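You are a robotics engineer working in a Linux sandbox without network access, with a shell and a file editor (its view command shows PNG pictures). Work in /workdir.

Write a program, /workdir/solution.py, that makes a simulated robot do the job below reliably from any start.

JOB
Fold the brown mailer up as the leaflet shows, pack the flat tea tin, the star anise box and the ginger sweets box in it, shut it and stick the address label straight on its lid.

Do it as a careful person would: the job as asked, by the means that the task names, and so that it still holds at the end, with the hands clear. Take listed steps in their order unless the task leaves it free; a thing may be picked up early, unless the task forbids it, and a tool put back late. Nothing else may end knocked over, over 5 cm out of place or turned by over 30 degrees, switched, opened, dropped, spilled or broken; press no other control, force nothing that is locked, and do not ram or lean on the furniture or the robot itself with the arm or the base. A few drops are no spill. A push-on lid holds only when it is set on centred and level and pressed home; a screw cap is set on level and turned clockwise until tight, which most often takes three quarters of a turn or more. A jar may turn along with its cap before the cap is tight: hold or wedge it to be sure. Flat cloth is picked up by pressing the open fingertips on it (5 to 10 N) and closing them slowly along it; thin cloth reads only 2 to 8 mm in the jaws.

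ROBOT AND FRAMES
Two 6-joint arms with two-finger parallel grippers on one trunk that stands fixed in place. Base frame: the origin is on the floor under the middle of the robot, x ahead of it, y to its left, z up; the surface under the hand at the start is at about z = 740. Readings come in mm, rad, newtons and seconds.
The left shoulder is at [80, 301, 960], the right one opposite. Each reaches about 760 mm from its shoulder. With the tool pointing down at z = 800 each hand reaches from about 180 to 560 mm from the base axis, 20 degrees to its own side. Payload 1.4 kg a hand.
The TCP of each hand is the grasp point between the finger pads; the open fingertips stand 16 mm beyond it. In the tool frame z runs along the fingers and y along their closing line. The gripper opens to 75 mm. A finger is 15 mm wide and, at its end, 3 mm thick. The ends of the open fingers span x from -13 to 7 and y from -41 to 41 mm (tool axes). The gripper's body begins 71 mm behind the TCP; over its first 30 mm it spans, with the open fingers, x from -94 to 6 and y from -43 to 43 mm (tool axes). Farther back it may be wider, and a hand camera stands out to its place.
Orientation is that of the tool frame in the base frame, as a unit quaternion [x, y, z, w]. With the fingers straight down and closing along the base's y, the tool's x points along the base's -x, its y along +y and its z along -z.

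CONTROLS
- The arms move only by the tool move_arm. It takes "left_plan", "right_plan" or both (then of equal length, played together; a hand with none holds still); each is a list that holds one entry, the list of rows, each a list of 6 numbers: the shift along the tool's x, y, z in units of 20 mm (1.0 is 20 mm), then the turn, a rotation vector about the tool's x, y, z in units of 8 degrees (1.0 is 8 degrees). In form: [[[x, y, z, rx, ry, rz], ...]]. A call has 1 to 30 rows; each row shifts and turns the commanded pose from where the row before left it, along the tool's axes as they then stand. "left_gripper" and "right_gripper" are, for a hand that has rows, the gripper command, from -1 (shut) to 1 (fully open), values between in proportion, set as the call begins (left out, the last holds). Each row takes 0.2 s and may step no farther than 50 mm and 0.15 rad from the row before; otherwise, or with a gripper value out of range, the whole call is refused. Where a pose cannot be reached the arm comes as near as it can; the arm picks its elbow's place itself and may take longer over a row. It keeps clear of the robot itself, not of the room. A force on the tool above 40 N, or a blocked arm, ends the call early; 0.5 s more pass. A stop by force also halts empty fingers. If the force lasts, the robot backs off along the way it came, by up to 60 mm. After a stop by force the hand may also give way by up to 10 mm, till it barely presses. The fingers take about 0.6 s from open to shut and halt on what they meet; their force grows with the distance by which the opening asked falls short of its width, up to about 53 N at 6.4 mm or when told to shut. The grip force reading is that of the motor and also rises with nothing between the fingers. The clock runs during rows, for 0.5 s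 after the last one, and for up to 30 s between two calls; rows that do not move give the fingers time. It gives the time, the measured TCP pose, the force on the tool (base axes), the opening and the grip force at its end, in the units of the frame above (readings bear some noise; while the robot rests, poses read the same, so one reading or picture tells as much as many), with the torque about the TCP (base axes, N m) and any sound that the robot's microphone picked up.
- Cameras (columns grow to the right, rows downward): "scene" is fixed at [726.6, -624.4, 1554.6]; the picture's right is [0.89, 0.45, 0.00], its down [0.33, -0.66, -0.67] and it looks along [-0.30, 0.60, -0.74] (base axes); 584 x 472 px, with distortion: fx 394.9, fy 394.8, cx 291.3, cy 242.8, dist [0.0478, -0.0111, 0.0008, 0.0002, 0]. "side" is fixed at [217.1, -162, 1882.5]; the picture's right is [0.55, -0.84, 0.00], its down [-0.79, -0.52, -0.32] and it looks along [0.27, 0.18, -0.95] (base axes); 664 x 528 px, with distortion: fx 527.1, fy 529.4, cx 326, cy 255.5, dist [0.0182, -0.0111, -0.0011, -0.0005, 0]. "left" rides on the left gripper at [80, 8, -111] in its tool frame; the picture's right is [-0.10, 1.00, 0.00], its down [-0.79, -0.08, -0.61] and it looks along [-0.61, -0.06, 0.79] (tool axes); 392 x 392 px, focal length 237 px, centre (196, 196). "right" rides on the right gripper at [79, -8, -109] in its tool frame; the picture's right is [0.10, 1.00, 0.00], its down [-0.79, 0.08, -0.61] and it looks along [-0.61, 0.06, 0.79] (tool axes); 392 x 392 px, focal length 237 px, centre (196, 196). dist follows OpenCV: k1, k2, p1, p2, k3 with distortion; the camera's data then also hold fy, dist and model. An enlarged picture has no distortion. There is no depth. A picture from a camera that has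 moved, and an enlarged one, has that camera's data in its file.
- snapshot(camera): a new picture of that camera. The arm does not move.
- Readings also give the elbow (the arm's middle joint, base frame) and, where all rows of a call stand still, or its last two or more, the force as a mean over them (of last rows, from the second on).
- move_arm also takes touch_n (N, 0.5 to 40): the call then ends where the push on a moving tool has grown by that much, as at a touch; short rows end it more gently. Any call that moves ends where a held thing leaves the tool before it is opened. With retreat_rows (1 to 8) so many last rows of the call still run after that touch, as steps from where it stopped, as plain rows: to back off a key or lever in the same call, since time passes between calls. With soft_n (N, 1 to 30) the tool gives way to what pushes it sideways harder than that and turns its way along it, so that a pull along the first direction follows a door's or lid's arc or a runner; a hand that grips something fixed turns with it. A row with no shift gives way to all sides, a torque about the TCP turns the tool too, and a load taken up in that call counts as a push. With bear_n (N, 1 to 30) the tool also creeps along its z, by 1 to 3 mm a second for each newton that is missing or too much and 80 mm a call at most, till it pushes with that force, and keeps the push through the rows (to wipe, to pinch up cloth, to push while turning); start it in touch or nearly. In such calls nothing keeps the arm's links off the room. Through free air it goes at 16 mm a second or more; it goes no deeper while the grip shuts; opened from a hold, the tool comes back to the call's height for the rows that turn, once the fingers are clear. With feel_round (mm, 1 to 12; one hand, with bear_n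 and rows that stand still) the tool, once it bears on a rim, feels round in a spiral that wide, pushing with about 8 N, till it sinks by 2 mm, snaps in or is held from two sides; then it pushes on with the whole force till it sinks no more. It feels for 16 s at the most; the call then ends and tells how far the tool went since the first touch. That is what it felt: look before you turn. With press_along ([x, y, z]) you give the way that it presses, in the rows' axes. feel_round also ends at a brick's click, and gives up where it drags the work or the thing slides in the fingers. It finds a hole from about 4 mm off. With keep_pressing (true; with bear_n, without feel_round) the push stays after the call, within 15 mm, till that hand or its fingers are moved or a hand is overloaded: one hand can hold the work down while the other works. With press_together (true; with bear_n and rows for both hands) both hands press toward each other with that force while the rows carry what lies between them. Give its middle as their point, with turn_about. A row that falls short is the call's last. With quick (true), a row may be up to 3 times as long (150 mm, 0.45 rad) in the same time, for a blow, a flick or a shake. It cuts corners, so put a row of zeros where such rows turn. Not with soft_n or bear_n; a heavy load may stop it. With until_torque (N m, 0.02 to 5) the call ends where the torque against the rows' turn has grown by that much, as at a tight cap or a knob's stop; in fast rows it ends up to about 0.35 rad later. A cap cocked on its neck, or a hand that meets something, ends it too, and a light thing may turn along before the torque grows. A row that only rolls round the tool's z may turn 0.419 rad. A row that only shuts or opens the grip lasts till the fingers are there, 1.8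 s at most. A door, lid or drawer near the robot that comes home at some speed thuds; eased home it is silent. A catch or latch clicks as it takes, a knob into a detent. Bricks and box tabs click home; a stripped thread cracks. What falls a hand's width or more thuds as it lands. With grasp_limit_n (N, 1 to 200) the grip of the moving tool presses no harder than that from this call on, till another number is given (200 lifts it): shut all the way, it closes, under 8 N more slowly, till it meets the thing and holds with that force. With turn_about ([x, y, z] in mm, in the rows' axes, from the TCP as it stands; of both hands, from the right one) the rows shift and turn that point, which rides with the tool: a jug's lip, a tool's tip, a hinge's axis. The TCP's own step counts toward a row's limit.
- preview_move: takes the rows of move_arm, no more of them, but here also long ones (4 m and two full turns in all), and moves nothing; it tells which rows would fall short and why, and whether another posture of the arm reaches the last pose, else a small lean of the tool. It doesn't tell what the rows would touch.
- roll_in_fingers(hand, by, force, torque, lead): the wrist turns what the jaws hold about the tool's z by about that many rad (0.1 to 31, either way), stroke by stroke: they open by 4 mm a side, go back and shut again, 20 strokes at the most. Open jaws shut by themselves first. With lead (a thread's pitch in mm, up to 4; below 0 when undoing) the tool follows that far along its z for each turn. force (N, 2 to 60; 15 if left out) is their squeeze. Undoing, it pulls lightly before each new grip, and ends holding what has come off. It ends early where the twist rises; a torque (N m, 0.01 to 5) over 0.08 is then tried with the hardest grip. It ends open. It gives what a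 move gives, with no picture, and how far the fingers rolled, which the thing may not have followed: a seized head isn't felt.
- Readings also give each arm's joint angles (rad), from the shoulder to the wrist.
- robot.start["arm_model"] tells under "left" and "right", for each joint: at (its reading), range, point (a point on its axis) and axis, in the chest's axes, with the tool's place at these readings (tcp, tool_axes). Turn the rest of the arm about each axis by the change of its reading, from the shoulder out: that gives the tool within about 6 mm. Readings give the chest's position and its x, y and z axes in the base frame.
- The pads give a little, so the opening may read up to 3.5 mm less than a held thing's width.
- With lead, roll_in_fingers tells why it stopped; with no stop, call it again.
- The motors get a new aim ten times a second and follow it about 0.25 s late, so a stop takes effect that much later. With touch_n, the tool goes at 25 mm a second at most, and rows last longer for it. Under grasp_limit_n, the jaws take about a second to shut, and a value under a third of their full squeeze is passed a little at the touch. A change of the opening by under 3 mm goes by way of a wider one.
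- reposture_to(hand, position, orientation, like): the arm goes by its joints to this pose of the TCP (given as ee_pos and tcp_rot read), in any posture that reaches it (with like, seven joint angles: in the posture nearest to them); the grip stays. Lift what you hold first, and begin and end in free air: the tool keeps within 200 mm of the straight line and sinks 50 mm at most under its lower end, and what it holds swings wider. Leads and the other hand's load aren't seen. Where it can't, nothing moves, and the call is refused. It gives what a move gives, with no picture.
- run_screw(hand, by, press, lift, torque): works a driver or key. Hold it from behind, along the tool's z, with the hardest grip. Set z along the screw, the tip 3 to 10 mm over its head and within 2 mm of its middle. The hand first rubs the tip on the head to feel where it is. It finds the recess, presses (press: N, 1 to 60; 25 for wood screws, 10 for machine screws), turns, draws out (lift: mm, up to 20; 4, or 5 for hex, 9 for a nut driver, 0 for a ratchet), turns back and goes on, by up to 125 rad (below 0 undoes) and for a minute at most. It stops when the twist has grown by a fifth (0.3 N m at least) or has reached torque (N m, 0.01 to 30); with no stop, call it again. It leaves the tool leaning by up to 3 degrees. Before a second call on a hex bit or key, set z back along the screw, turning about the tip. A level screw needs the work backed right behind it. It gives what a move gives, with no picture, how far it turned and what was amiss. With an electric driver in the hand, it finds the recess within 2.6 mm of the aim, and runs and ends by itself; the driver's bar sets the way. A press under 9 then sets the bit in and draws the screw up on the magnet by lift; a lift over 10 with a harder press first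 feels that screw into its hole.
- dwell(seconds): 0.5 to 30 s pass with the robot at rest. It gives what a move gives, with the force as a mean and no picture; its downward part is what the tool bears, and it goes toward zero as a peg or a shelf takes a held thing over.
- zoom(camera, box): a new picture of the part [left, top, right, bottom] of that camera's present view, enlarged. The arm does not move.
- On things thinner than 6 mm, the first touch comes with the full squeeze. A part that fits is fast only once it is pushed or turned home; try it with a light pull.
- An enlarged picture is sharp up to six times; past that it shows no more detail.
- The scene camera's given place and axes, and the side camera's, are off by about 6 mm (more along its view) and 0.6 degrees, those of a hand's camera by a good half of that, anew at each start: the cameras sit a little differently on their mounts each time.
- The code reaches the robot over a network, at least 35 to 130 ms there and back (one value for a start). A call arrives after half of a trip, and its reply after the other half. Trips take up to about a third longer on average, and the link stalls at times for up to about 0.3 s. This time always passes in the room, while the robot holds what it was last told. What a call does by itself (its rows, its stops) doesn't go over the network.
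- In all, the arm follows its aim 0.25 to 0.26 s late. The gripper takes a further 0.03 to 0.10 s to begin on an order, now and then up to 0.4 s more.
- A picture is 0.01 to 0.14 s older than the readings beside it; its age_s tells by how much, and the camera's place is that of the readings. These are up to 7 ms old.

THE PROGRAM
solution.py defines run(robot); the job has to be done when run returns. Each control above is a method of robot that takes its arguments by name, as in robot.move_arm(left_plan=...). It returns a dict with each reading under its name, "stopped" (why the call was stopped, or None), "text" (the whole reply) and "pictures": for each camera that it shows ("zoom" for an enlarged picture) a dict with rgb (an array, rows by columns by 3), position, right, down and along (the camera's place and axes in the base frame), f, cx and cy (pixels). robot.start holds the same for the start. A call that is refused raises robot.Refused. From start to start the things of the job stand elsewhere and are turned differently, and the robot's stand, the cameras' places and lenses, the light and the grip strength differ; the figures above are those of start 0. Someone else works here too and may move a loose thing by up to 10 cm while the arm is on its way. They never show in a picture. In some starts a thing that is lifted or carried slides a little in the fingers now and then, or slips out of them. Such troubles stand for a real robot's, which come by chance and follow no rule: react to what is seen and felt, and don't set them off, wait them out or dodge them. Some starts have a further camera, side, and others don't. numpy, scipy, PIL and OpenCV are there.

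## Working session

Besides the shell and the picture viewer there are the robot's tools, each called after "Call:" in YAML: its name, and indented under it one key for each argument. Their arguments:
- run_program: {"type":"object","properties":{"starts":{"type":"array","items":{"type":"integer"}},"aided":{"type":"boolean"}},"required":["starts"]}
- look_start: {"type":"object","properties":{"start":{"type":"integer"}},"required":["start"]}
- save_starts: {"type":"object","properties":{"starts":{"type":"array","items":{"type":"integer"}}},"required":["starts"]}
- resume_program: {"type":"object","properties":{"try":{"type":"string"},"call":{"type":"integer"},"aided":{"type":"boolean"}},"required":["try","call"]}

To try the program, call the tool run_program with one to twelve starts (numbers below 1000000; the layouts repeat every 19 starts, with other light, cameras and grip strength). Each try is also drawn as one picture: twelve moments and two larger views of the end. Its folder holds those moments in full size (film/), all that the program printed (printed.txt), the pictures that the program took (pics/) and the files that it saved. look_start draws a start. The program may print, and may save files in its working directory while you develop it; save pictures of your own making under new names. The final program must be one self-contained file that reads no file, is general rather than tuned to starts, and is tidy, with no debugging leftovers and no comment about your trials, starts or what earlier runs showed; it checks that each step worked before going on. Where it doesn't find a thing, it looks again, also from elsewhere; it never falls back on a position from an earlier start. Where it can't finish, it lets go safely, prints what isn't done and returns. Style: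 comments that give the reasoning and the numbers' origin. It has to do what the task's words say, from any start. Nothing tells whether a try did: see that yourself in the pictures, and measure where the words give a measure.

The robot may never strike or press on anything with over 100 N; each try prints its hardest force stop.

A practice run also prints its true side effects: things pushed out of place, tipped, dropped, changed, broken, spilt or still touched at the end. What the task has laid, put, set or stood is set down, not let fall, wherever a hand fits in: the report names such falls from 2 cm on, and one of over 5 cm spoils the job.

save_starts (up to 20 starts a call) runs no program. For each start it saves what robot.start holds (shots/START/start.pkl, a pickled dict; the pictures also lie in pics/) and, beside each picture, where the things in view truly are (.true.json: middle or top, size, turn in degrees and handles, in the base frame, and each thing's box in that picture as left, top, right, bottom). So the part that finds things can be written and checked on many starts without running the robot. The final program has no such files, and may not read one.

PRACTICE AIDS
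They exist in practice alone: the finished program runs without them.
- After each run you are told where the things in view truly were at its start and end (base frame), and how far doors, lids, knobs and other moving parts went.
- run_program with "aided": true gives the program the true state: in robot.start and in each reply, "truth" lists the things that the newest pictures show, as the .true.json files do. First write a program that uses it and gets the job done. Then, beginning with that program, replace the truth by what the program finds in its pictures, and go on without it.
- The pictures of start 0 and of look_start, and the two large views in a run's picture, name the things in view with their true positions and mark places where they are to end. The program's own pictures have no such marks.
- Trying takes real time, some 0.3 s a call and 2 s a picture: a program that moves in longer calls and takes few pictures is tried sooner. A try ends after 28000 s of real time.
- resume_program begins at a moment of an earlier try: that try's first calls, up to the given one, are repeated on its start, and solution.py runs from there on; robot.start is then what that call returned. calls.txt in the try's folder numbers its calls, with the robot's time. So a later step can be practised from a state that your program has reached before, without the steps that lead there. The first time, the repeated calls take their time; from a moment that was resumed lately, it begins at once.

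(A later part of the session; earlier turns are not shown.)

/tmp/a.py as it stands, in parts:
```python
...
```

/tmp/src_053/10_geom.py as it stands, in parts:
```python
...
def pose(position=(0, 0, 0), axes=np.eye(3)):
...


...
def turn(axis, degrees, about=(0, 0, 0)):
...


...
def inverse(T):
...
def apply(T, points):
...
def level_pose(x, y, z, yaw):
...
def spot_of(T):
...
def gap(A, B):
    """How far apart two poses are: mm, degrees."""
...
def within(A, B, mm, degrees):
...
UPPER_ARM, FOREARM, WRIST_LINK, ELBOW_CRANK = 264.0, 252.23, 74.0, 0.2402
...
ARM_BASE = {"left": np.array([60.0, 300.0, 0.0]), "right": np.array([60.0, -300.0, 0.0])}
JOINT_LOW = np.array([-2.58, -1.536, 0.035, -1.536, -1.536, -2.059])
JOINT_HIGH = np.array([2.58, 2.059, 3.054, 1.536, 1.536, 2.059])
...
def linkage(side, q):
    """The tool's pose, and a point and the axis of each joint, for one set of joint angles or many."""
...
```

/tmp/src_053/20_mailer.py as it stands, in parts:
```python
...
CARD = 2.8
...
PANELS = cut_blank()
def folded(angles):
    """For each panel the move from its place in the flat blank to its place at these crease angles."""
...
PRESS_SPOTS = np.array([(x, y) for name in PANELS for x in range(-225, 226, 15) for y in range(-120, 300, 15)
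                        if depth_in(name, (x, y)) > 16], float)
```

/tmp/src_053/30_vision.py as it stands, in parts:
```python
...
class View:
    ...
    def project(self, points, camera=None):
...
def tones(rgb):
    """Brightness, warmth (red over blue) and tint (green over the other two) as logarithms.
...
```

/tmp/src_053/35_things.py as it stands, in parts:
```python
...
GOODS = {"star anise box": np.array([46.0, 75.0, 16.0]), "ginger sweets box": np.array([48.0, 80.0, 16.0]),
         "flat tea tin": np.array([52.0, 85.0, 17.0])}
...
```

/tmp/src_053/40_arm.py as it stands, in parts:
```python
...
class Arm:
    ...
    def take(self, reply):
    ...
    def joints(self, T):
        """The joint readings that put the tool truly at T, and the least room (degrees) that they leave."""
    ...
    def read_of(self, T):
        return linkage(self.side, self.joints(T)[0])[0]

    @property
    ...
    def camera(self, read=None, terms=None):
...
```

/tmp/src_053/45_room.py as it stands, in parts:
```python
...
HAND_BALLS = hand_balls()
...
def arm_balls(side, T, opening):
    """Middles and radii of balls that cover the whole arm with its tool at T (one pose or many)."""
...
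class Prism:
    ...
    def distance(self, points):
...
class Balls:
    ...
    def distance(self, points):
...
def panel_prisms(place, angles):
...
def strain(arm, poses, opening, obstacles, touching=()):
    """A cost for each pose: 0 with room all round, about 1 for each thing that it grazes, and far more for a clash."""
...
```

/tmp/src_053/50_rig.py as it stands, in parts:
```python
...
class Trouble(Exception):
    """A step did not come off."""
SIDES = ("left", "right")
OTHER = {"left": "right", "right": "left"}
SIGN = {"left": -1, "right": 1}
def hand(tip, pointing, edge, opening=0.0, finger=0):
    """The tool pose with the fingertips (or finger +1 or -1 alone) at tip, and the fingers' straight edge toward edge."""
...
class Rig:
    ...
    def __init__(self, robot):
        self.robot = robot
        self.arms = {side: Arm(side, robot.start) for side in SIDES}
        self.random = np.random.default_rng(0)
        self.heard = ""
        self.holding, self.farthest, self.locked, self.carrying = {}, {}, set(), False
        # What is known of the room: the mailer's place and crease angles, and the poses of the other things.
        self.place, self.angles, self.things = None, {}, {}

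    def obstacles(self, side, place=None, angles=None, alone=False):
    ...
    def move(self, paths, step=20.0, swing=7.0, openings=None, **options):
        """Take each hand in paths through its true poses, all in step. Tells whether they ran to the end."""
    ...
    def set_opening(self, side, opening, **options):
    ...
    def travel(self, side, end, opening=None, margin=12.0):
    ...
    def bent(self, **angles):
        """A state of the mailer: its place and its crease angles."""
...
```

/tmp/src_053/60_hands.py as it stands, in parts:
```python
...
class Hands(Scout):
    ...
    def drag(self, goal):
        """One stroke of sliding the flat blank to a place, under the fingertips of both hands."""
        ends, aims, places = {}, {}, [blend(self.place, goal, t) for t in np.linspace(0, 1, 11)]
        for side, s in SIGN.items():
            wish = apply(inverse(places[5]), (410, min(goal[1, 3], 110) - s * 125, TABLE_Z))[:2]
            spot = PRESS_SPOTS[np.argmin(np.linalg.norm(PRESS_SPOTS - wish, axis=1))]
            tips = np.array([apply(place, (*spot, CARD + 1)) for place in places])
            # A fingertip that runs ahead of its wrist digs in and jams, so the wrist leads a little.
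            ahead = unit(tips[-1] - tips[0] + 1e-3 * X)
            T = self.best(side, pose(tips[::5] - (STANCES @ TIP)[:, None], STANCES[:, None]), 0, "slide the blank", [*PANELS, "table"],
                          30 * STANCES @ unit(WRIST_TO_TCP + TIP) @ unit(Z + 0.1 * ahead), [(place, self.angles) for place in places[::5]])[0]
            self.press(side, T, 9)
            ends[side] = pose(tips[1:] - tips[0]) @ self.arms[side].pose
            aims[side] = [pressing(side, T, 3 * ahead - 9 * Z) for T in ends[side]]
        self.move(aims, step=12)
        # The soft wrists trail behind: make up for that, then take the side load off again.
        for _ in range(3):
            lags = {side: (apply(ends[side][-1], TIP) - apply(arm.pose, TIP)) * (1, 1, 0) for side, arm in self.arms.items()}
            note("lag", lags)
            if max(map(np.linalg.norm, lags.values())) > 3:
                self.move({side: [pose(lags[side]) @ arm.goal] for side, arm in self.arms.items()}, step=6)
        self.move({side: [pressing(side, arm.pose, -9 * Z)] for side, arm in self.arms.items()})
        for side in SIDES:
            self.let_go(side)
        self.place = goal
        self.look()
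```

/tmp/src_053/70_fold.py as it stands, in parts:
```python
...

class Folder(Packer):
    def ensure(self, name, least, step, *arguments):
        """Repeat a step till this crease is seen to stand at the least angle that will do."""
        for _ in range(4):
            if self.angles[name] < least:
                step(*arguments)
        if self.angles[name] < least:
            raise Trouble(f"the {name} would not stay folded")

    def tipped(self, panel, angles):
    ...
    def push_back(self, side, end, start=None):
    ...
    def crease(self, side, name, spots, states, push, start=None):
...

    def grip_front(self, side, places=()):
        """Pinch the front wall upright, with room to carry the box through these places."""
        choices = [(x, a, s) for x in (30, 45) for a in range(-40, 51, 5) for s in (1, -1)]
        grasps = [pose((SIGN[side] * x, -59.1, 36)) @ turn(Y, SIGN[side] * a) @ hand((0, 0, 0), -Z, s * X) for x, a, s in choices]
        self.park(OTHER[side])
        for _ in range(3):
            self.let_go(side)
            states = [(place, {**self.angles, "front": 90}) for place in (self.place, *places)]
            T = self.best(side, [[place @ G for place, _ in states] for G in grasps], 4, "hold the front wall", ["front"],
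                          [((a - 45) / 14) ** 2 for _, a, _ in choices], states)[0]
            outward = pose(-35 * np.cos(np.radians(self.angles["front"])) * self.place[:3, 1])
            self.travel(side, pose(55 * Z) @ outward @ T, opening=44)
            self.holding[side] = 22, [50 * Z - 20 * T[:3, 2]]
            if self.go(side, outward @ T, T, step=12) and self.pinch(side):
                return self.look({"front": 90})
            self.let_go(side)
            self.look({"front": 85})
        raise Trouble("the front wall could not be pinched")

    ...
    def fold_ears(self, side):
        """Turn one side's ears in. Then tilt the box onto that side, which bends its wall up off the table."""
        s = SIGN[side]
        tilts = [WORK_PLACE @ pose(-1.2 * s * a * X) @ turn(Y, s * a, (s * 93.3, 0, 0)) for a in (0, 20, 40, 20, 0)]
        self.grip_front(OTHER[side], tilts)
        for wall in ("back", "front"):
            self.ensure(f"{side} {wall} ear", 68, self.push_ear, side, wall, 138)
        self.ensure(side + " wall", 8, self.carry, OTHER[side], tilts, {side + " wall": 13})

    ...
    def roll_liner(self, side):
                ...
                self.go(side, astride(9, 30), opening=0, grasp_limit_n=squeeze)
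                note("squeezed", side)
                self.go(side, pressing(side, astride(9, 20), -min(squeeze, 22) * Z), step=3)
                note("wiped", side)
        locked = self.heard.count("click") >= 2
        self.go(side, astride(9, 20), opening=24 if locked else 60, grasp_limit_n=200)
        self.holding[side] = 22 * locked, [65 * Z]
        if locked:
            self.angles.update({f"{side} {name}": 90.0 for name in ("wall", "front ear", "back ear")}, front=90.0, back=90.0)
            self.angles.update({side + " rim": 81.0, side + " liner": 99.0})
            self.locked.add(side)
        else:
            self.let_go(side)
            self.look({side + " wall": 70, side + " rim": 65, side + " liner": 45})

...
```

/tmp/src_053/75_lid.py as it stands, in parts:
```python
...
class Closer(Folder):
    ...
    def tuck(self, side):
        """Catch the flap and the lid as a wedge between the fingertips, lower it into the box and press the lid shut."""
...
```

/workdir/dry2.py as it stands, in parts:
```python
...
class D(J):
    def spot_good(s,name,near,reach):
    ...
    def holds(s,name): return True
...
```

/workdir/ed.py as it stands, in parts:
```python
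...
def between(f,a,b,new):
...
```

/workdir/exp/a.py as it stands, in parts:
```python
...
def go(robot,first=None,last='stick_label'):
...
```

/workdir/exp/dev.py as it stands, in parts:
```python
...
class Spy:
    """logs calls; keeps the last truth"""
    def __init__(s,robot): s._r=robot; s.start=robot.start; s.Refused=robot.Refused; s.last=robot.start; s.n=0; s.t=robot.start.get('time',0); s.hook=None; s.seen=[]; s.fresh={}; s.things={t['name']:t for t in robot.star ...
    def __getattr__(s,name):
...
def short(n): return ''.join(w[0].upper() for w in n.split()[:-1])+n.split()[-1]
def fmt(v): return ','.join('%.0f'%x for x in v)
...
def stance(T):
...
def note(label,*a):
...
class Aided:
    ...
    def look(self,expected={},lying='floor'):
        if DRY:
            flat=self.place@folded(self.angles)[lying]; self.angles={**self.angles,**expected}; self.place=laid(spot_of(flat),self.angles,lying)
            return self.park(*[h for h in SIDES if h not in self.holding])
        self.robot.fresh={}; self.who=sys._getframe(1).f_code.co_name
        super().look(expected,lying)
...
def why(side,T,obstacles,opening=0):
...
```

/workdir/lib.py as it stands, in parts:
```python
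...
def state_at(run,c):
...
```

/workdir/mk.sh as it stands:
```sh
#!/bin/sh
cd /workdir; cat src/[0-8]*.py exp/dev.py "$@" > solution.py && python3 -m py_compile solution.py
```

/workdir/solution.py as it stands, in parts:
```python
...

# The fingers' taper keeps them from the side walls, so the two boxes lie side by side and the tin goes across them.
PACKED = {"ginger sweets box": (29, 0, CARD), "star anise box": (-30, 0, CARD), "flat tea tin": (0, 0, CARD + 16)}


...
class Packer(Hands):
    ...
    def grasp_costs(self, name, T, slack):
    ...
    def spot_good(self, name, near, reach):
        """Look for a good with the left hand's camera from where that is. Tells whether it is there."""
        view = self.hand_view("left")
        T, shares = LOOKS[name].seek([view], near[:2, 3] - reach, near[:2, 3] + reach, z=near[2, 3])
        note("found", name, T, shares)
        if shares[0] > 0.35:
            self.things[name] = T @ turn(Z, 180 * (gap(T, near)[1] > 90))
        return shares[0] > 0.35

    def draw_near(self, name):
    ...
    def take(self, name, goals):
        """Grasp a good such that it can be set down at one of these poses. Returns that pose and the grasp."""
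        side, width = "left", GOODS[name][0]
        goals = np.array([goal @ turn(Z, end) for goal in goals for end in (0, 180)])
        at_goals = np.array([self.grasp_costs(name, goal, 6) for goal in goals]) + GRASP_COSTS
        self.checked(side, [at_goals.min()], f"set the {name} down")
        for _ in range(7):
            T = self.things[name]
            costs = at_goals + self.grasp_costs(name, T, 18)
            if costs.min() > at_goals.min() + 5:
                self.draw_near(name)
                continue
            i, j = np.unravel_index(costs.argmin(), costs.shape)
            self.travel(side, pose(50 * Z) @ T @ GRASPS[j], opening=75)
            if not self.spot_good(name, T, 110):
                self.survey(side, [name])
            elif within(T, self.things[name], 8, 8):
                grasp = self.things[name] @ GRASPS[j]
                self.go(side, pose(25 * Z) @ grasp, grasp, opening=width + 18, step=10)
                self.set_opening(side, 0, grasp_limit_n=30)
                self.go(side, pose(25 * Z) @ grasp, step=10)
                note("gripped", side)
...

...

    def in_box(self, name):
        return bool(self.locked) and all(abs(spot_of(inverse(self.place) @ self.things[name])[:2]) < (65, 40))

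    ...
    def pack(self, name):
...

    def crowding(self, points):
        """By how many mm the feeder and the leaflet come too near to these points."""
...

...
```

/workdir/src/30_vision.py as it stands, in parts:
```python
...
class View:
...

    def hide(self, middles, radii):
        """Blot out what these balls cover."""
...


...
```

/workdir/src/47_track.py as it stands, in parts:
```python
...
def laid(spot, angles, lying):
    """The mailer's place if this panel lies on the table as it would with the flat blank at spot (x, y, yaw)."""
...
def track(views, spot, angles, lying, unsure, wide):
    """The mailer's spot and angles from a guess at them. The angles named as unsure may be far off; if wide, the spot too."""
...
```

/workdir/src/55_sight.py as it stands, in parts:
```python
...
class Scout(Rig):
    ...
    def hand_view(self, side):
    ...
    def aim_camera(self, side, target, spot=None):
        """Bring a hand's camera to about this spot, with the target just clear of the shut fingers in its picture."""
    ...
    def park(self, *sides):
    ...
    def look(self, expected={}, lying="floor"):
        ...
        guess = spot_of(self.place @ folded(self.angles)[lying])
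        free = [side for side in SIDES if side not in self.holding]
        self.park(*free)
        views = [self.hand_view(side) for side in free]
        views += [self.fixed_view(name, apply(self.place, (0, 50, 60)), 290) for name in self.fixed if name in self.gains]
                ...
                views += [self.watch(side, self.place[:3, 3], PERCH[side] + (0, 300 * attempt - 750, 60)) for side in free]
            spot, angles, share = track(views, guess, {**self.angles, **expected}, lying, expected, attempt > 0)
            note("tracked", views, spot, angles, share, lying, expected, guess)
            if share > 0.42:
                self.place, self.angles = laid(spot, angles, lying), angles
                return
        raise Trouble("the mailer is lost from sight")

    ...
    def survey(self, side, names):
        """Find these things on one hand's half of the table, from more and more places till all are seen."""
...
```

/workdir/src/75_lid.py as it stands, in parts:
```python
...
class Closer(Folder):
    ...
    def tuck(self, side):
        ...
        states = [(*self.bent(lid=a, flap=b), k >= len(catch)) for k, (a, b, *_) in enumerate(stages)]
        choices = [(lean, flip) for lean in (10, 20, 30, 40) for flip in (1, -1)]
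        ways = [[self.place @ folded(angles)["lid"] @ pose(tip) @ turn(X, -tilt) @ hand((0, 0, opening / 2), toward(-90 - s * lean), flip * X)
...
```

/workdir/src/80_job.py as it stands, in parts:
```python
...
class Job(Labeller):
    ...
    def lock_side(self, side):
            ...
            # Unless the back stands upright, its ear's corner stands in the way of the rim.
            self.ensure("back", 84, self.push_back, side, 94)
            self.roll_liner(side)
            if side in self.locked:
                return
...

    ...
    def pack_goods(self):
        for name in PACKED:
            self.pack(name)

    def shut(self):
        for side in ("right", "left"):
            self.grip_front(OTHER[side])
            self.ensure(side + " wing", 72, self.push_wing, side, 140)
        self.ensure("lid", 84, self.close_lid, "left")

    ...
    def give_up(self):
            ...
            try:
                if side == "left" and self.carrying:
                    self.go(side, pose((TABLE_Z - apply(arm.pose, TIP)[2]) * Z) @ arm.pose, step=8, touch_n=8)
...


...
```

View /workdir/runs/054_start50/film.png

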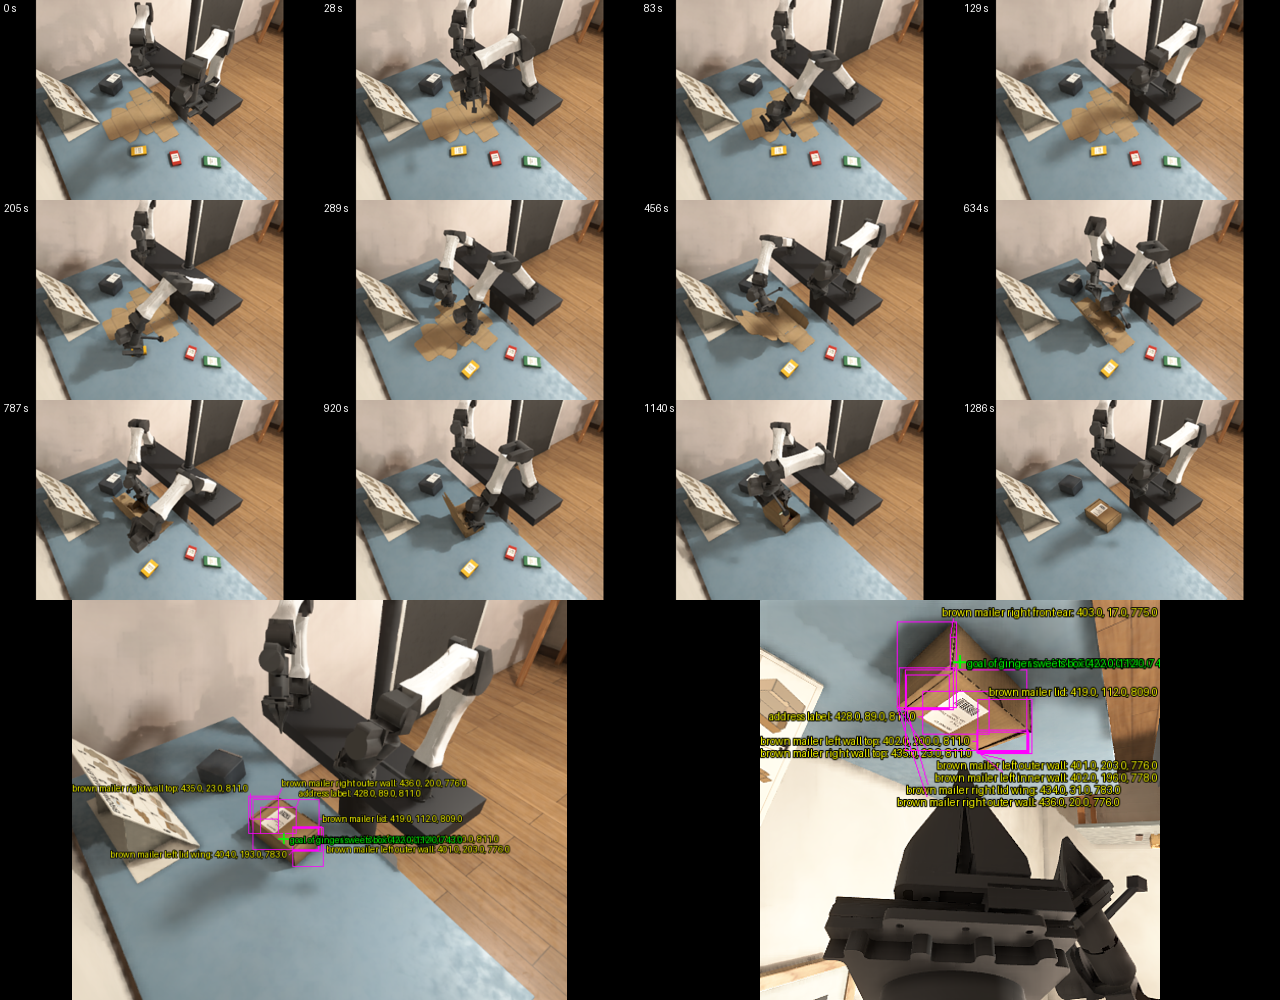

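```bash
cd /workdir && cat > /tmp/t.py <<'E'
exec(open('lib.py').read())
def rig_at(run,c):
    global RIG
    s=state_at(run,c); r=J.__new__(J); r.__dict__.update(s); RIG=r; return r
class J(Aided,Job): pass
for run,c,h in(('54:41',493,'right'),('54:50',485,'right'),('54:50',484,'right'),('54:50',483,'right'),('54:40',514,'right'),('54:56',410,'left'),('54:56',411,'left')):
    r=rig_at(run,c); a=r.arms[h]; m,rad=arm_balls(h,a.pose,0); o=r.arms[OTHER[h]]; m2,r2=arm_balls(o.side,o.pose,o.opening)
    D=np.linalg.norm(m[:,None]-m2,axis=2)-rad[:,None]-r2; i,j=np.unravel_index(D.argmin(),D.shape); n=len(HAND_BALLS)
    nm=lambda i: fmt(HAND_BALLS[i,:3]) if i<n else f'arm{i-n}'
    print(run,c,stance(a.pose),'arm-arm %.0f'%D.min(),nm(i),nm(j),{k:'%.0f@%d'%((p.distance(m[n:])-rad[n:]).min(),(p.distance(m[n:])-rad[n:]).argmin()) for k,p in r.obstacles(h,angles={**r.angles,**r.ANG}).items() if (p.distance(m[n:])-rad[n:]).min()<25})
E
python3 /tmp/t.py; grep -B5 -A2 leant runs/054_start{50,56}/log.txt | cut -c24-190; cat dry2.py | cut -c1-260
```

```text
54:41 493 101/55/180 arm-arm 33 arm0 -80,-12,-54 {'flap': '-2@0'}
54:50 485 98/55/179 arm-arm 45 arm0 -80,-12,-54 {'flap': '-3@0'}
54:50 484 98/55/179 arm-arm 30 -80,-29,-80 -80,-12,-54 {}
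54:50 483 98/55/179 arm-arm 30 -80,-29,-80 -80,-12,-54 {}
54:40 514 98/55/179 arm-arm 47 arm0 -80,-12,-54 {'flap': '6@0'}
54:56 410 9/66/-176 arm-arm 92 arm0 4,2,14 {'lid': '21@0', 'flap': '3@0', 'left wing': '22@0'}
54:56 411 9/66/-179 arm-arm 129 arm0 4,-2,14 {'lid': '21@0', 'flap': '-0@0', 'left wing': '21@0'}
t-#470 look grip_f: 414,109,-81 sh 70 front=92
t-#473 swept: box 425,108,741 y-81 Lwing=143 lid=-4 |l tip -45,35,134 err -1,-1,-1 F -1,-1,-2
t-#479 look crease: 415,108,-81 sh 70 Lwing=86
t-#482 pinch: flap=-2 Lwing=84 lid=-2 |l tip -35,65,223 err 0,1,-1 F 1,2,0 op 2.1
t-#483 swept: box 429,108,742 y-82 back=83 flap=95 lid=-14 |l tip -34,76,187 err 4,-1,-1 F -2,-2,5 op 2.1
t:  #485 the right forearm leant on something, up to 7 N
t:  #486 the right forearm leant on something, up to 6 N
t-#491 look bend_f: 416,110,-81 sh 65 back=83 lid=1 flap=57 Rwall=86
t-#494 swept: box 426,111,742 y-81 flap=86 lid=6 |l tip -3,60,189 err 1,1,2 F -0,5,3 op 62.1

t-#391 == fold_left t=951: Lliner=99
t-#399 look carry: 411,110,-81 sh 78 back=84 Rwall=10
t-    r fold the right liner cost max 2.6 at 0, mean 0.4
t-#402 swept: box 407,117,743 y-81 Rliner=6 Rrim=7 Rwall=87 |r tip 90,-11,132 err 1,1,1 F 1,-2,0
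t-#407 look crease: 411,110,-81 sh 77 Rwall=39
t:  #410 the left forearm leant on something, up to 6 N
t-#410 swept: box 395,116,743 y-87 tilt1 back=85 flap=-4 lid=10 Rliner=1 Rrim=1 |r tip 66,41,193 err 4,13,-2 F 4,-1,-1
t:  #411 the left forearm leant on something, up to 5 N
t-#415 look crease: 406,109,-82 sh 76 back=85
t-#418 roll: box 404,118,742 y-82 flap=-0 Rliner=10 Rrim=12 Rwall=90 |r tip 99,-19,97 err 5,2,-2 F 4,-2,2 op 60.0
"""dry2.py layouts... : whole pipeline on ideal kinematics"""
import sys,json
from tr import truth as tt
exec(open('solution.py').read()); DRY=True
if os.environ.get('WP'): WORK_PLACE=level_pose(*eval(os.environ['WP']))
exec(open('lib.py').read().split('\n',2)[2])
src=open('dry.py').read(); exec(src[src.index('class Mock'):src.index('t0=time')])
LEAF={0:(700,-219,-84),1:(593,-330,-110),2:(714,-268,-85),3:(579,-457,-72),4:(649,-294,-83),5:(602,-430,-89),6:(670,-439,-101),7:(720,-267,-96),8:(709,-424,-96),9:(769,-390,-91),10:(700,-300,-90),11:(662,-321,-88),12:(652,-221,-87),13:(599,-290,-109),14:(694,-
class D(J):
    def spot_good(s,name,near,reach):
        if reach==54: s.things[name]=near
        return True
    def holds(s,name): return True
    def on_table(s,p): return (p[...,0]>270)&(p[...,1]<680)
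    def spot_feeder(s): near=s.things['feeder']@LABEL_ON_FEEDER; s.aim_camera('right',near[:3,3],near[:3,3]+215*Z+95*unit((ARM_BASE['right']-near[:3,3])*(1,1,0))); return True
    def label_offset(s,e): s.aim_camera('left',e[:3,3],e[:3,3]+(-10,60,230)); print('    cam',fmt(s.arms['left'].camera()[:3,3]-e[:3,3])); return np.eye(4)
    def draw_near(s,name): a=s.things[name]; J.draw_near(s,name); print('    drew',name[:4],fmt(a[:2,3]),'->',fmt(s.things[name][:2,3]))
    def transfer(s,name,*a): J.transfer(s,name,*a); print('    moved',name[:4],fmt(s.things[name][:2,3])) if a[1]==50 else 0
    def drag(s,g): print('    drag',fmt(g[:2,3]),int(heading(g[:3,0]))); J.drag(s,g)
for i in map(int,sys.argv[3:]):
    st0=pickle.load(open(f'shots/{i}/start.pkl','rb')); T=tt(i)
    m=Mock.__new__(Mock); m.t=0; m.n=0; m.truth=[]; m.start=st0; m.op={h:75 for h in SIDES}
    RIG=rig=D(m); CAL=[('52:39',85),('52:41',168),('52:45',163),('52:47',170),('52:50',155),('52:56',221),('52:49',133)]; cal=state_at(*CAL[i%7])['arms']; [setattr(rig.arms[h],'terms',cal[h].terms) for h in SIDES]; m.T={h:rig.arms[h].aim for h in SIDES}; m.las
    lp=lambda n:level_pose(*T[n]['centre'][:2],740,T[n]['yaw'])
    rig.place=lp('brown mailer') if sys.argv[1]=='lay_out' else WORK_PLACE; rig.angles=dict.fromkeys(list(PANELS)[1:],0.)
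    rig.things={**{n:lp(n) if sys.argv[1]=='lay_out' else level_pose(330+110*k,480,740,110) for k,n in enumerate(GOODS)},'feeder':lp('address label'),'leaflet':level_pose(*LEAF[i][:2],740,LEAF[i][2])}
    if sys.argv[1]=='stick_label': rig.angles=dict.fromkeys(rig.angles,90.)
    if sys.argv[1]=='shut': rig.angles={n:0. if n.split()[-1] in('lid','flap','wing') else 90. for n in rig.angles}
    QUIET.update(['under','path','lag','pry']); 
    if os.environ.get('V'): QUIET.remove('path')
    print('== layout',i,fmt(rig.place[:2,3]),T['brown mailer']['yaw']); t0=time.time()
    try:
        rig.park('right','left')
        for s in STEPS[STEPS.index(sys.argv[1]):STEPS.index(sys.argv[2])+1]: getattr(rig,s)()
    except Trouble as e: print('    TROUBLE',e,[f.name for f in traceback.extract_tb(e.__traceback__)][1:])
    print('    %d calls %.0f s cpu %.0f'%(m.n,m.t,time.time()-t0))
```

```bash
cd /workdir && cat ed.py; PYTHONPATH=. python3 - <<'E'
def sub(p,old,new):
    p='src/'+p; s=open(p).read(); assert s.count(old)==1,(p,s.count(old),old); open(p,'w').write(s.replace(old,new))
# look: expected state first
sub('55_sight.py','''        free = [side for side in SIDES if side not in self.holding]
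        self.park(*free)
''','''        self.angles = {**self.angles, **expected}
        self.place = laid(guess, self.angles, lying)
        free = [side for side in SIDES if side not in self.holding]
        self.park(*free)
''')
sub('55_sight.py','track(views, guess, {**self.angles, **expected}, lying,','track(views, guess, self.angles, lying,')
sub('55_sight.py','laid(spot, angles, lying), angles\n','laid(spot, angles, lying), {**angles, **self.locked}\n')
sub('50_rig.py','self.holding, self.farthest, self.locked, self.carrying = {}, {}, set(), False','self.holding, self.farthest, self.locked, self.carrying = {}, {}, {}, False')
sub('70_fold.py','''            self.angles.update({f"{side} {name}": 90.0 for name in ("wall", "front ear", "back ear")}, front=90.0, back=90.0)
            self.angles.update({side + " rim": 81.0, side + " liner": 99.0})
            self.locked.add(side)
''','''            self.locked.update({f"{side} {name}": a for name, a in LOCKED_SIDE.items()})
            self.angles.update(self.locked)
''')
sub('70_fold.py','''class Folder(Packer):
''','''LOCKED_SIDE = {"front ear": 90.0, "back ear": 90.0, "wall": 90.0, "rim": 83.0, "liner": 97.0}


class Folder(Packer):
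''')
sub('80_job.py','''            self.ensure("back", 84, self.push_back, side, 94)
            self.roll_liner(side)
            if side in self.locked:''','''            if self.angles["back"] < 83:
                self.push_back(side, 94)
            self.roll_liner(side)
            if side + " liner" in self.locked:''')
# never command a pose out of reach
sub('40_arm.py','''        return linkage(self.side, self.joints(T)[0])[0]
''','''        """The pose to command for the true pose T, drawn in where it would straighten the elbow or pass a joint's range."""
        q = self.joints(T)[0]
        q = q + max(ELBOW_CRANK + 0.15 - q[2], 0) * np.array([0, -0.5, 1, -0.5, 0, 0])
        return linkage(self.side, np.clip(q, JOINT_LOW, JOINT_HIGH))[0]
''')
# ears
sub('70_fold.py','''        self.grip_front(OTHER[side], tilts)
        for wall''','''        self.grip_front(OTHER[side], [(place, self.angles) for place in tilts])
        if self.angles[OTHER[side] + " back ear"] < 45:
            # While no ear props the back wall, a fresh crease pushes it over; a short stroke loosens the crease.
            self.ensure(side + " back ear", 5, self.push_ear, side, "back", 58)
        for wall''')
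sub('70_fold.py','''    def grip_front(self, side, places=()):
        """Pinch the front wall upright, with room to carry the box through these places."""
        choices = [(x, a, s) for x in (30, 45)''','''    def grip_front(self, side, later=()):
        """Pinch the front wall upright, with room for the mailer's later states too."""
        choices = [(x, a, s) for x in (15, 30, 45)''')
sub('70_fold.py','''[(place, {**self.angles, "front": 90}) for place in (self.place, *places)]''','''[(place, {**angles, "front": 90}) for place, angles in (self.bent(), *later)]''')
sub('70_fold.py','[((a - 45) / 14) ** 2 for _, a, _ in choices]','[((a - 45) / 14) ** 2 + 1.5 * (x < 30) for x, a, _ in choices]')
sub('80_job.py','''            self.grip_front(OTHER[side])
            self.ensure(side + " wing"''','''            self.grip_front(OTHER[side], [self.bent(flap=75)] * (side == "left"))
            self.ensure(side + " wing"''')
sub('80_job.py','''            self.grip_front(OTHER[side])
        self.ensure("flap"''','''            self.grip_front(OTHER[side], [self.bent(flap=75)])
        self.ensure("flap"''')
# drag
sub('60_hands.py','''            spot = PRESS_SPOTS[np.argmin(np.linalg.norm(PRESS_SPOTS - wish, axis=1))]
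''','''            # Pressing down farther than 460 mm from its base, the arm is nearly straight and can't push on.
            far = np.max([np.linalg.norm(PRESS_SPOTS - apply(inverse(place), ARM_BASE[side])[:2], axis=1) for place in places], 0)
            spot = PRESS_SPOTS[np.argmin(np.linalg.norm(PRESS_SPOTS - wish, axis=1) + 2 * np.maximum(far - 460, 0))]
''')
sub('60_hands.py','''        self.move(aims, step=12)
''','''        unhindered = self.move(aims, step=12)
''')
sub('60_hands.py','''            if max(map(np.linalg.norm, lags.values())) > 3:
                self.move(''','''            if unhindered and max(map(np.linalg.norm, lags.values())) > 3:
                unhindered = self.move(''')
E
sed -i "s/def __init__(s,robot): s._r=robot/def __init__(s,robot): s._r=robot/" exp/dev.py; ./mk.sh exp/a.py; V=1 python3 dry2.py shut shut 2 2>&1 | grep -v '^#' | cut -c1-330
```

```text
def sub(f,a,b):
    import glob
    f=glob.glob('/workdir/src/%s*'%f)[0] if f[0].isdigit() else f
    s=open(f).read(); assert s.count(a)==1,(a,s.count(a)); open(f,'w').write(s.replace(a,b))
def between(f,a,b,new):
    import glob
    f=glob.glob('/workdir/src/%s*'%f)[0] if f[0].isdigit() else f
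    s=open(f).read(); i=s.index(a); j=s.index(b,i) if b else len(s); open(f,'w').write(s[:i]+new+s[j:])
== layout 2 412,105 -91.0
    50/54/-180
    -48/55/180
    50/54/-180
    -81/55/-180
    l hold the front wall cost max 1.6 at 0, mean 1.6
    50/54/-180
    83/10/-165
    50/54/-180
    -48/55/180
    99/45/180 WHY 99/45/180 room 50 q 40,41,101,13,36,52 own 101 | front -0@-3,14 | flap 0@arm0
    r hold the front wall cost max 4.8 at 1, mean 3.8
    -48/55/180
    -86/21/-0
    -48/55/180
    -81/53/180 -67/52/-163 -55/48/-147 -46/43/-134 -39/36/-123 -34/29/-115 -31/21/-107 -29/13/-100 -31/21/-107 -35/29/-115
    -48/55/180
    -90/60/170 -98/59/161 -81/60/180 -55/56/-150 -38/47/-129 -29/35/-114 -38/47/-129 -48/53/-141 -58/57/-153 -64/59/-161
    50/54/-180
    -48/55/180
    50/54/-180
    59 calls 145 s cpu 7
```

```bash
cd /workdir && cat >> lib.py <<'E'
def rig_at(run,c):
    global RIG
    s=state_at(run,c); K=type('K',(Aided,Job),{}); r=K.__new__(K); r.__dict__.update(s); RIG=r; return r
E
cat > /tmp/t.py <<'E'
exec(open('lib.py').read())
r=rig_at('54:50',482); n=len(HAND_BALLS)
for z in (36,44):
 for x in (0,15,30):
  s=f'z{z} x{x}: '
  for a in (30,35,40,45,50,55,60):
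    T=r.place@pose((x,-59.1,z))@turn(Y,a)@hand((0,0,0),-Z,X); m,rad=arm_balls('right',T,4)
    f=min((panel_prisms(r.place,{**r.angles,'back':86,'lid':0,'flap':b})['flap'].distance(m)-rad).min() for b in (40,58,75,100,124))
    O=r.obstacles('right',alone=True); O.pop('flap'); O.pop('front'); c={k:(o.distance(m)-rad).min() for k,o in O.items()}; k=min(c,key=c.get)
    s+=f' a{a} flap {f:.0f} {short(k)} {c[k]:.0f} r{r.arms["right"].joints(T)[1]:.0f}|'
  print(s)
DRY=True
for run,c in (('54:40',517),('54:56',551),('54:38',630)):
    r=rig_at(run,c); r.angles.update(r.ANG); r.angles['lid']=-5
    def stop(*a,**k): raise StopIteration
    r.travel=stop
    try: r.tuck('left')
    except StopIteration: pass
E
python3 /tmp/t.py | cut -c1-330
```

```text
z36 x0:  a30 flap -1 FTtin 4 r60| a35 flap -1 FTtin 4 r60| a40 flap -2 FTtin 4 r56| a45 flap -3 FTtin 4 r52| a50 flap -1 FTtin 4 r47| a55 flap 6 FTtin 4 r43| a60 flap 15 FTtin 4 r39|
z36 x15:  a30 flap -2 FTtin 4 r61| a35 flap -3 FTtin 4 r59| a40 flap -3 FTtin 4 r55| a45 flap -0 FTtin 4 r51| a50 flap 6 FTtin 4 r46| a55 flap 15 FTtin 4 r42| a60 flap 27 Rliner 2 r38|
z36 x30:  a30 flap -3 FTtin 5 r62| a35 flap -3 FTtin 5 r59| a40 flap -0 FTtin 5 r54| a45 flap 7 FTtin 5 r50| a50 flap 15 Rrim 3 r46| a55 flap 27 Rrim -3 r41| a60 flap 33 Rrim -8 r37|
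z44 x0:  a30 flap 4 FTtin 9 r59| a35 flap 3 FTtin 9 r60| a40 flap 1 FTtin 8 r56| a45 flap 0 FTtin 8 r52| a50 flap 3 FTtin 8 r47| a55 flap 9 FTtin 8 r43| a60 flap 16 FTtin 7 r39|
z44 x15:  a30 flap 2 FTtin 9 r60| a35 flap 1 FTtin 8 r59| a40 flap 1 FTtin 8 r55| a45 flap 3 FTtin 8 r51| a50 flap 10 FTtin 8 r46| a55 flap 17 FTtin 7 r42| a60 flap 27 Rliner 7 r38|
z44 x30:  a30 flap 1 FTtin 10 r60| a35 flap 1 FTtin 10 r59| a40 flap 2 FTtin 10 r54| a45 flap 10 FTtin 10 r50| a50 flap 18 Rliner 9 r46| a55 flap 27 Rliner 4 r41| a60 flap 30 Rliner -0 r37|
    -95/49/-18 -100/47/-25 -89/50/-10 -70/49/14 -54/44/36 -43/35/54 -54/44/36 -64/48/23 -73/49/11 -77/50/5 WHY -77/50/5 room 4 q -9,23,135,5,-38,114 own 109 | lid -3@-3,14 | left wall 5@-80,-54 | left rim 5@-80,-54 | left wing 4@-52,-41
    l tuck the flap in cost max 24.7 at 16, mean 10.1
    -93/49/-18 -99/47/-25 -88/50/-10 -69/49/14 -53/44/36 -42/35/54 -53/44/36 -62/48/23 -71/49/11 -76/50/5 WHY -76/50/5 room 4 q -9,23,136,3,-37,114 own 110 | lid -3@-3,14 | left wall 5@-80,-54 | left rim 5@-80,-54 | left wing 4@-52,-41
    l tuck the flap in cost max 22.3 at 16, mean 9.4
    -95/49/-18 -100/47/-25 -89/50/-10 -71/49/15 -55/44/37 -43/35/54 -55/44/37 -64/48/23 -73/49/12 -78/50/5 WHY -78/50/5 room 5 q -10,25,132,7,-34,111 own 109 | lid -3@-3,14 | left wall 5@-80,-54 | left rim 5@-80,-54 | left wing 4@-52,-41
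    l tuck the flap in cost max 18.5 at 16, mean 8.8
```

```bash
cd /workdir && PYTHONPATH=. python3 - <<'E'
from ed import *
sub('70','''        choices = [(x, a, s) for x in (15, 30, 45) for a in range(-40, 51, 5) for s in (1, -1)]
        grasps = [pose((SIGN[side] * x, -59.1, 36)) @''','''        choices = [(x, a, s) for x in (30, 45) for a in range(-40, 56, 5) for s in (1, -1)]
        # In the packed box the fingertips stay above the goods.
        height = 44 if self.locked else 36
        grasps = [pose((SIGN[side] * x, -59.1, height)) @''')
sub('70','[((a - 45) / 14) ** 2 + 1.5 * (x < 30) for x, a, _ in choices]','[((a - 45) / 14) ** 2 for _, a, _ in choices]')
E
cat > /tmp/t.py <<'E'
exec(open('lib.py').read())
DRY=True
for run,c in (('54:40',517),('54:56',551),('54:50',488)):
  for new in (0,1):
    r=rig_at(run,c); r.angles.update(r.ANG); r.angles['lid']=-5
    if new: r.arms['right'].read=r.arms['right'].read_of(r.place@pose((30,-59.1,44))@turn(Y,50)@hand((0,0,0),-Z,X))
    def best(side,ways,opening,what,touching,extra,states):
        ways=np.array(ways); C=np.array([strain(r.arms[side],ways[:,k],opening[k],r.obstacles(side,*st),touching) for k,st in enumerate(states)])
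        print(run,new,np.minimum(C.max(0),999).round(),C.argmax(0))
        if run=='54:40':
          for i in range(8): k=C[:,i].argmax(); print('   ',i,k,why(side,ways[i,k],r.obstacles(side,*states[k]),opening[k])[:170])
        raise StopIteration
    r.best=best
    try: r.tuck('left')
    except StopIteration: pass
E
python3 /tmp/t.py | cut -c1-330
```

```text
54:40 0 [999. 999. 999. 999.  44. 999.  25. 999.] [ 0  0  0  0  0  0 16  0]
    0 0 -130/75/-50 room -28 q -11,63,13,112,-15,111 own 85
    1 0 -130/75/130 room -87 q -20,64,13,110,-16,-60 own 85
    2 0 -111/67/-31 room -12 q -8,55,31,100,-24,109 own 91
    3 0 -111/67/149 room -60 q -17,63,13,107,-25,-61 own 86
    4 0 -101/58/-22 room 1 q -5,47,50,87,-33,107 own 97
    5 0 -101/58/158 room -32 q -13,62,13,103,-34,-62 own 86
    6 16 -77/50/5 room 4 q -9,23,135,5,-38,114 own 109 | lid -3@-3,14 | left wall 5@-80,-54 | left rim 5@-80,-54 | left wing 4@-52,-41
    7 0 -95/49/162 room -5 q -10,56,26,93,-43,-63 own 90
54:40 1 [999. 999. 999. 999.  44. 999.  25. 999.] [ 0  0  0  0  0  0 16  0]
    0 0 -130/75/-50 room -28 q -11,63,13,112,-15,111 own 85
    1 0 -130/75/130 room -87 q -20,64,13,110,-16,-60 own 85
    2 0 -111/67/-31 room -12 q -8,55,31,100,-24,109 own 91
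    3 0 -111/67/149 room -60 q -17,63,13,107,-25,-61 own 86
    4 0 -101/58/-22 room 1 q -5,47,50,87,-33,107 own 97
    5 0 -101/58/158 room -32 q -13,62,13,103,-34,-62 own 86
    6 16 -77/50/5 room 4 q -9,23,135,5,-38,114 own 109 | lid -3@-3,14 | left wall 5@-80,-54 | left rim 5@-80,-54 | left wing 4@-52,-41
    7 0 -95/49/162 room -5 q -10,56,26,93,-43,-63 own 90
54:56 0 [999. 999. 999. 999.  38. 999.  22. 999.] [ 0  0  0  0 16  0 16  0]
54:56 1 [999. 999. 999. 999.  38. 999.  22. 999.] [ 0  0  0  0 16  0 16  0]
54:50 0 [999. 999. 999. 999.  61. 999.  38. 999.] [ 0  0  0  0 16  0 16  0]
54:50 1 [999. 999. 999. 999.  61. 999.  38. 999.] [ 0  0  0  0 16  0 16  0]
```

```bash
cd /workdir && PYTHONPATH=. python3 - <<'E'
from ed import *
sub('75','for lean in (10, 20, 30, 40) for flip','for lean in (20, 30, 40, 47) for flip')
E
cat > /tmp/t.py <<'E'
exec(open('lib.py').read())
DRY=True
for run,c in (('54:50',488),('54:40',517)):
 for yaw in (-88,-81,-74):
  for dx in (4,-12,-28):
   s=f'{run} yaw{yaw} dx{dx}:'
   for dy in (0,25,50):
    r=rig_at(run,c); r.angles.update(r.ANG); r.angles.update(lid=-6,back=82); r.place=level_pose(412+dx,105+dy,740,yaw); [r.things.pop(n) for n in GOODS]
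    G=r.place@pose((30,-59.1,44))@turn(Y,50)@hand((0,0,0),-Z,X); r.arms['right'].read=r.arms['right'].read_of(G)
    def best(side,ways,opening,what,touching,extra,states):
        global s
        ways=np.array(ways); C=np.array([strain(r.arms[side],ways[:,k],opening[k],r.obstacles(side,*st),touching) for k,st in enumerate(states)])
        s+=f' dy{dy} '+' '.join('%3s'%('-' if v>99 else '%.0f'%v) for v in C.max(0)[[2,4,6,3,5,7]])+' |'
        raise StopIteration
    r.best=best
    try: r.tuck('left')
    except StopIteration: pass
   print(s)
E
python3 /tmp/t.py | cut -c1-330
```

```text
54:50 yaw-88 dx4: dy0   -   -  56   -   -   - | dy25   -   -   -   -   -   - | dy50   -   -   -   -   -   - |
54:50 yaw-88 dx-12: dy0   -   -  53   -   -   - | dy25   -   -  53   -   -   - | dy50   -   -   -   -   -   - |
54:50 yaw-88 dx-28: dy0   -  17  53   -   -   - | dy25   -  52  53   -   -   - | dy50   -   -  54   -   -   - |
54:50 yaw-81 dx4: dy0   -  48  66   -   -   - | dy25   -  20  53   -   -   - | dy50   -  65  53   -   -   - |
54:50 yaw-81 dx-12: dy0   -  57  73   -   -   6 | dy25   -  14  53   -   -  40 | dy50   -  19  53   -   -   - |
54:50 yaw-81 dx-28: dy0   -  68  82   -  39   0 | dy25  32  14  53   -   -   3 | dy50  64  13  53   -   -  34 |
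54:50 yaw-74 dx4: dy0   -   -   -   -  33   0 | dy25   -   -   -   -   -   0 | dy50  59  34  53   -   -   5 |
54:50 yaw-74 dx-12: dy0   -   -   -   -   1   0 | dy25   -   -   -   -   7   0 | dy50  65  35  53   -  34   0 |
54:50 yaw-74 dx-28: dy0   -   -   -   -   0   0 | dy25   -   -   -   -   0   0 | dy50   -  37  53   -   3   1 |
54:40 yaw-88 dx4: dy0   -   -   -   -   -   - | dy25   -   -   -   -   -   - | dy50   -   -   -   -   -   - |
54:40 yaw-88 dx-12: dy0   -   -  51   -   -   - | dy25   -   -   -   -   -   - | dy50   -   -   -   -   -   - |
54:40 yaw-88 dx-28: dy0   -  42  51   -   -   - | dy25   -   -  51   -   -   - | dy50   -   -   -   -   -   - |
54:40 yaw-81 dx4: dy0   -  25  51   -   -   - | dy25   -  46  51   -   -   - | dy50   -   -  51   -   -   - |
54:40 yaw-81 dx-12: dy0   -  31  51   -   -  26 | dy25   -  13  51   -   -   - | dy50   -  42  51   -   -   - |
54:40 yaw-81 dx-28: dy0  62  39  57   -   -   1 | dy25  59  13  51   -   -  14 | dy50   -  13  51   -   -  64 |
54:40 yaw-74 dx4: dy0   -   -   -   -   -   0 | dy25   -   -   -   -   -   1 | dy50   -  18  51   -   -  20 |
54:40 yaw-74 dx-12: dy0   -   -   -   -   4   0 | dy25   -   -   -   -  24   0 | dy50  37  19  51   -   -   1 |
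54:40 yaw-74 dx-28: dy0   -   -   -   -   0   0 | dy25   -   -   -   -   1   0 | dy50  43  20  51   -  13   1 |
```

```bash
cd /workdir && PYTHONPATH=. python3 - <<'E'
from ed import *
sub('dry2.py',"if sys.argv[1]=='shut':","if sys.argv[1] in('shut','pack_goods'):")
sub('65','''# The fingers' taper keeps them from the side walls, so the two boxes lie side by side and the tin goes across them.
PACKED = {"ginger sweets box": (29, 0, CARD), "star anise box": (-30, 0, CARD), "flat tea tin": (0, 0, CARD + 16)}
''','''# The fingers' taper keeps them from the side walls, so two goods lie side by side and the third goes on top of them.
PACKED = {"flat tea tin": (29, 0, CARD), "star anise box": (-32, 0, CARD), "ginger sweets box": (-3, 0, CARD + 17)}
''')
sub('65','''        view = self.hand_view("left")
        T, shares''','''        view = self.hand_view("left")
        for wall in ("front", "left wall", "right wall", "back") if self.locked else ():
            frame = self.place @ folded(self.angles)[wall]
            # A wall that shows its outer face hides part of the box, and its rim would pass for the good's edge.
            if apply(inverse(frame), view.camera[:3, 3])[2] < 0 and self.in_box(near):
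                view.hide_behind(apply(frame, [(*corner, CARD) for corner in PANELS[wall][3]]))
        T, shares''')
sub('30','''    def hide(self, middles''','''    def hide_behind(self, corners):
        pixels, mask = self.project(corners), np.zeros(self.tones.shape[:2], np.uint8)
        if (pixels != -999).all():
            cv2.fillConvexPoly(mask, cv2.convexHull(pixels.astype(np.int32)), 1)
            self.tones[cv2.dilate(mask, np.ones((19, 19), np.uint8)) > 0] = np.nan

    def hide(self, middles''')
sub('65','''        if shares[0] > 0.35:
            self.things[name] = T @ turn(Z, 180 * (gap(T, near)[1] > 90))
        return shares[0] > 0.35
''','''        found = shares[0] > (0.2 if self.in_box(T) else 0.35)
        if found:
            self.things[name] = T @ turn(Z, 180 * (gap(T, near)[1] > 90))
        return found
''')
between('65','    def in_box(','    def crowding','''    def in_box(self, T):
        return bool(self.locked) and all(abs(spot_of(inverse(self.place) @ T)[:2]) < (80, 50))

    def transfer(self, name, goals, rise):
        """Take a good to whichever of these poses suits the arm best, coming down on it from rise mm above."""
        side = "left"
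        for _ in range(6):
            goal, grasp = self.take(name, goals)
            del self.things[name]
            self.carrying = side
            self.go(side, pose(20 * Z) @ self.arms[side].goal)
            while self.holds(name):
                self.travel(side, pose(rise * Z) @ goal @ grasp, margin=30)
                before = self.place
                if self.in_box(goal):
                    self.look()
                goal, *goals = self.place @ inverse(before) @ np.array([goal, *goals])
                if within(before, self.place, 6, 3):
                    break
            if self.holds(name):
                self.go(side, *(pose(z * Z) @ goal @ grasp for z in (rise, 10, 4, -1)), step=14)
                self.set_opening(side, GOODS[name][0] + 7, grasp_limit_n=200)
                note("set", side)
                self.go(side, pose(rise * Z) @ goal @ grasp)
            self.carrying = None
            if not self.spot_good(name, goal, 54):
                self.find_again(name)
            T = self.things[name]
            # A good that lies askew in the box is left there if the fingers have no room round it.
            if within(T, goal, 11, 14) or self.in_box(T) and self.grasp_costs(name, T, 18).min() > 5:
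                return
        raise Trouble(f"the {name} did not get to its place")

    def find_again(self, name):
        """Look for a lost good in the box, from straight above, and then all over the table."""
        if self.locked:
            self.aim_camera("left", self.place[:3, 3], apply(self.place, (-30, -80, 290)))
            if any(self.spot_good(name, self.place @ pose(z * Z), 70) for z in (CARD + 17, CARD)):
                return
        self.survey("left", [name])

''')
sub('65','''            if costs.min() > at_goals.min() + 5:''','''            if costs.min() > at_goals.min() + 5 and not self.in_box(T):''')
sub('55','free = [side for side in SIDES if side not in self.holding]','free = [side for side in SIDES if side not in (*self.holding, self.carrying)]')
sub('exp/dev.py','if h not in self.holding])','if h not in (*self.holding,self.carrying)])')
sub('50','{}, {}, {}, False','{}, {}, {}, None')
sub('80','''        for name in PACKED:
            self.pack(name)
''','''        for name, spot in PACKED.items():
            self.transfer(name, [self.place @ pose(spot)], 100 - spot[2])
        self.look()
''')
sub('80','if side == "left" and self.carrying:','if side == self.carrying:')
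E
./mk.sh exp/a.py; for wp in 412,105,-81 400,105,-74 396,105,-70 390,110,-76; do (WP=$wp python3 dry2.py pack_goods stick_label 2 4 12 2>&1 | grep 'cost\|TROU\|Error\|!!' | sed -E 's/cost max//; s/, mean.*//; s/^ +//; s/the //' | grep -v ' 1\.[0-9] at' | tr '\n' ';' | sed "s/^/$wp: /"; echo) > /tmp/o_$wp & done; wait; cat /tmp/o_4* /tmp/o_3*; rm /tmp/o_*
```

```text
400,105,-74: TypeError: level_pose() missing 1 required positional argument: 'yaw';
412,105,-81: TypeError: level_pose() missing 1 required positional argument: 'yaw';
390,110,-76: TypeError: level_pose() missing 1 required positional argument: 'yaw';
396,105,-70: TypeError: level_pose() missing 1 required positional argument: 'yaw';
```

```bash
cd /workdir && cat > wp.sh <<'E'
#!/bin/sh
# wp.sh FIRST LAST "layouts" places...
a=$1; b=$2; L=$3; shift 3
for wp in "$@"; do (OMP_NUM_THREADS=1 WP=$wp python3 dry2.py $a $b $L 2>&1 | grep 'cost\|TROU\|Error\|!!\|layout' | sed -E 's/cost max//; s/, mean.*//; s/^ +//; s/the //; s/== layout ([0-9]+).*/L\1/' | grep -v ' [12]\.[0-9] at' | tr '\n' ';' | sed "s/^/$wp: /"; echo) > /tmp/o_$wp & done; wait; cat /tmp/o_*; rm /tmp/o_*
E
chmod +x wp.sh; ./wp.sh pack_goods stick_label "2 4 12" 412,105,740,-81 400,105,740,-74 396,105,740,-70 390,110,740,-76
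```

```text
390,110,740,-76: L2;l set star anise box down  3.4 at 0;r hold front wall  5.1 at 1;L4;l set star anise box down  3.4 at 0;r hold front wall  5.1 at 1;L12;l set star anise box down  3.4 at 0;r hold front wall  5.1 at 1;
396,105,740,-70: L2;l set star anise box down  3.4 at 0;r hold front wall  5.6 at 1;L4;l set star anise box down  3.4 at 0;r hold front wall  5.6 at 1;L12;l set star anise box down  3.4 at 0;r hold front wall  5.6 at 1;
400,105,740,-74: L2;l set star anise box down  3.4 at 0;r hold front wall  5.5 at 1;L4;l set star anise box down  3.4 at 0;r hold front wall  5.5 at 1;L12;l set star anise box down  3.4 at 0;r hold front wall  5.5 at 1;
412,105,740,-81: L2;l set star anise box down  3.4 at 0;r hold front wall  4.8 at 1;L4;l set star anise box down  3.4 at 0;r hold front wall  4.8 at 1;L12;l set star anise box down  3.4 at 0;r hold front wall  4.8 at 1;
```

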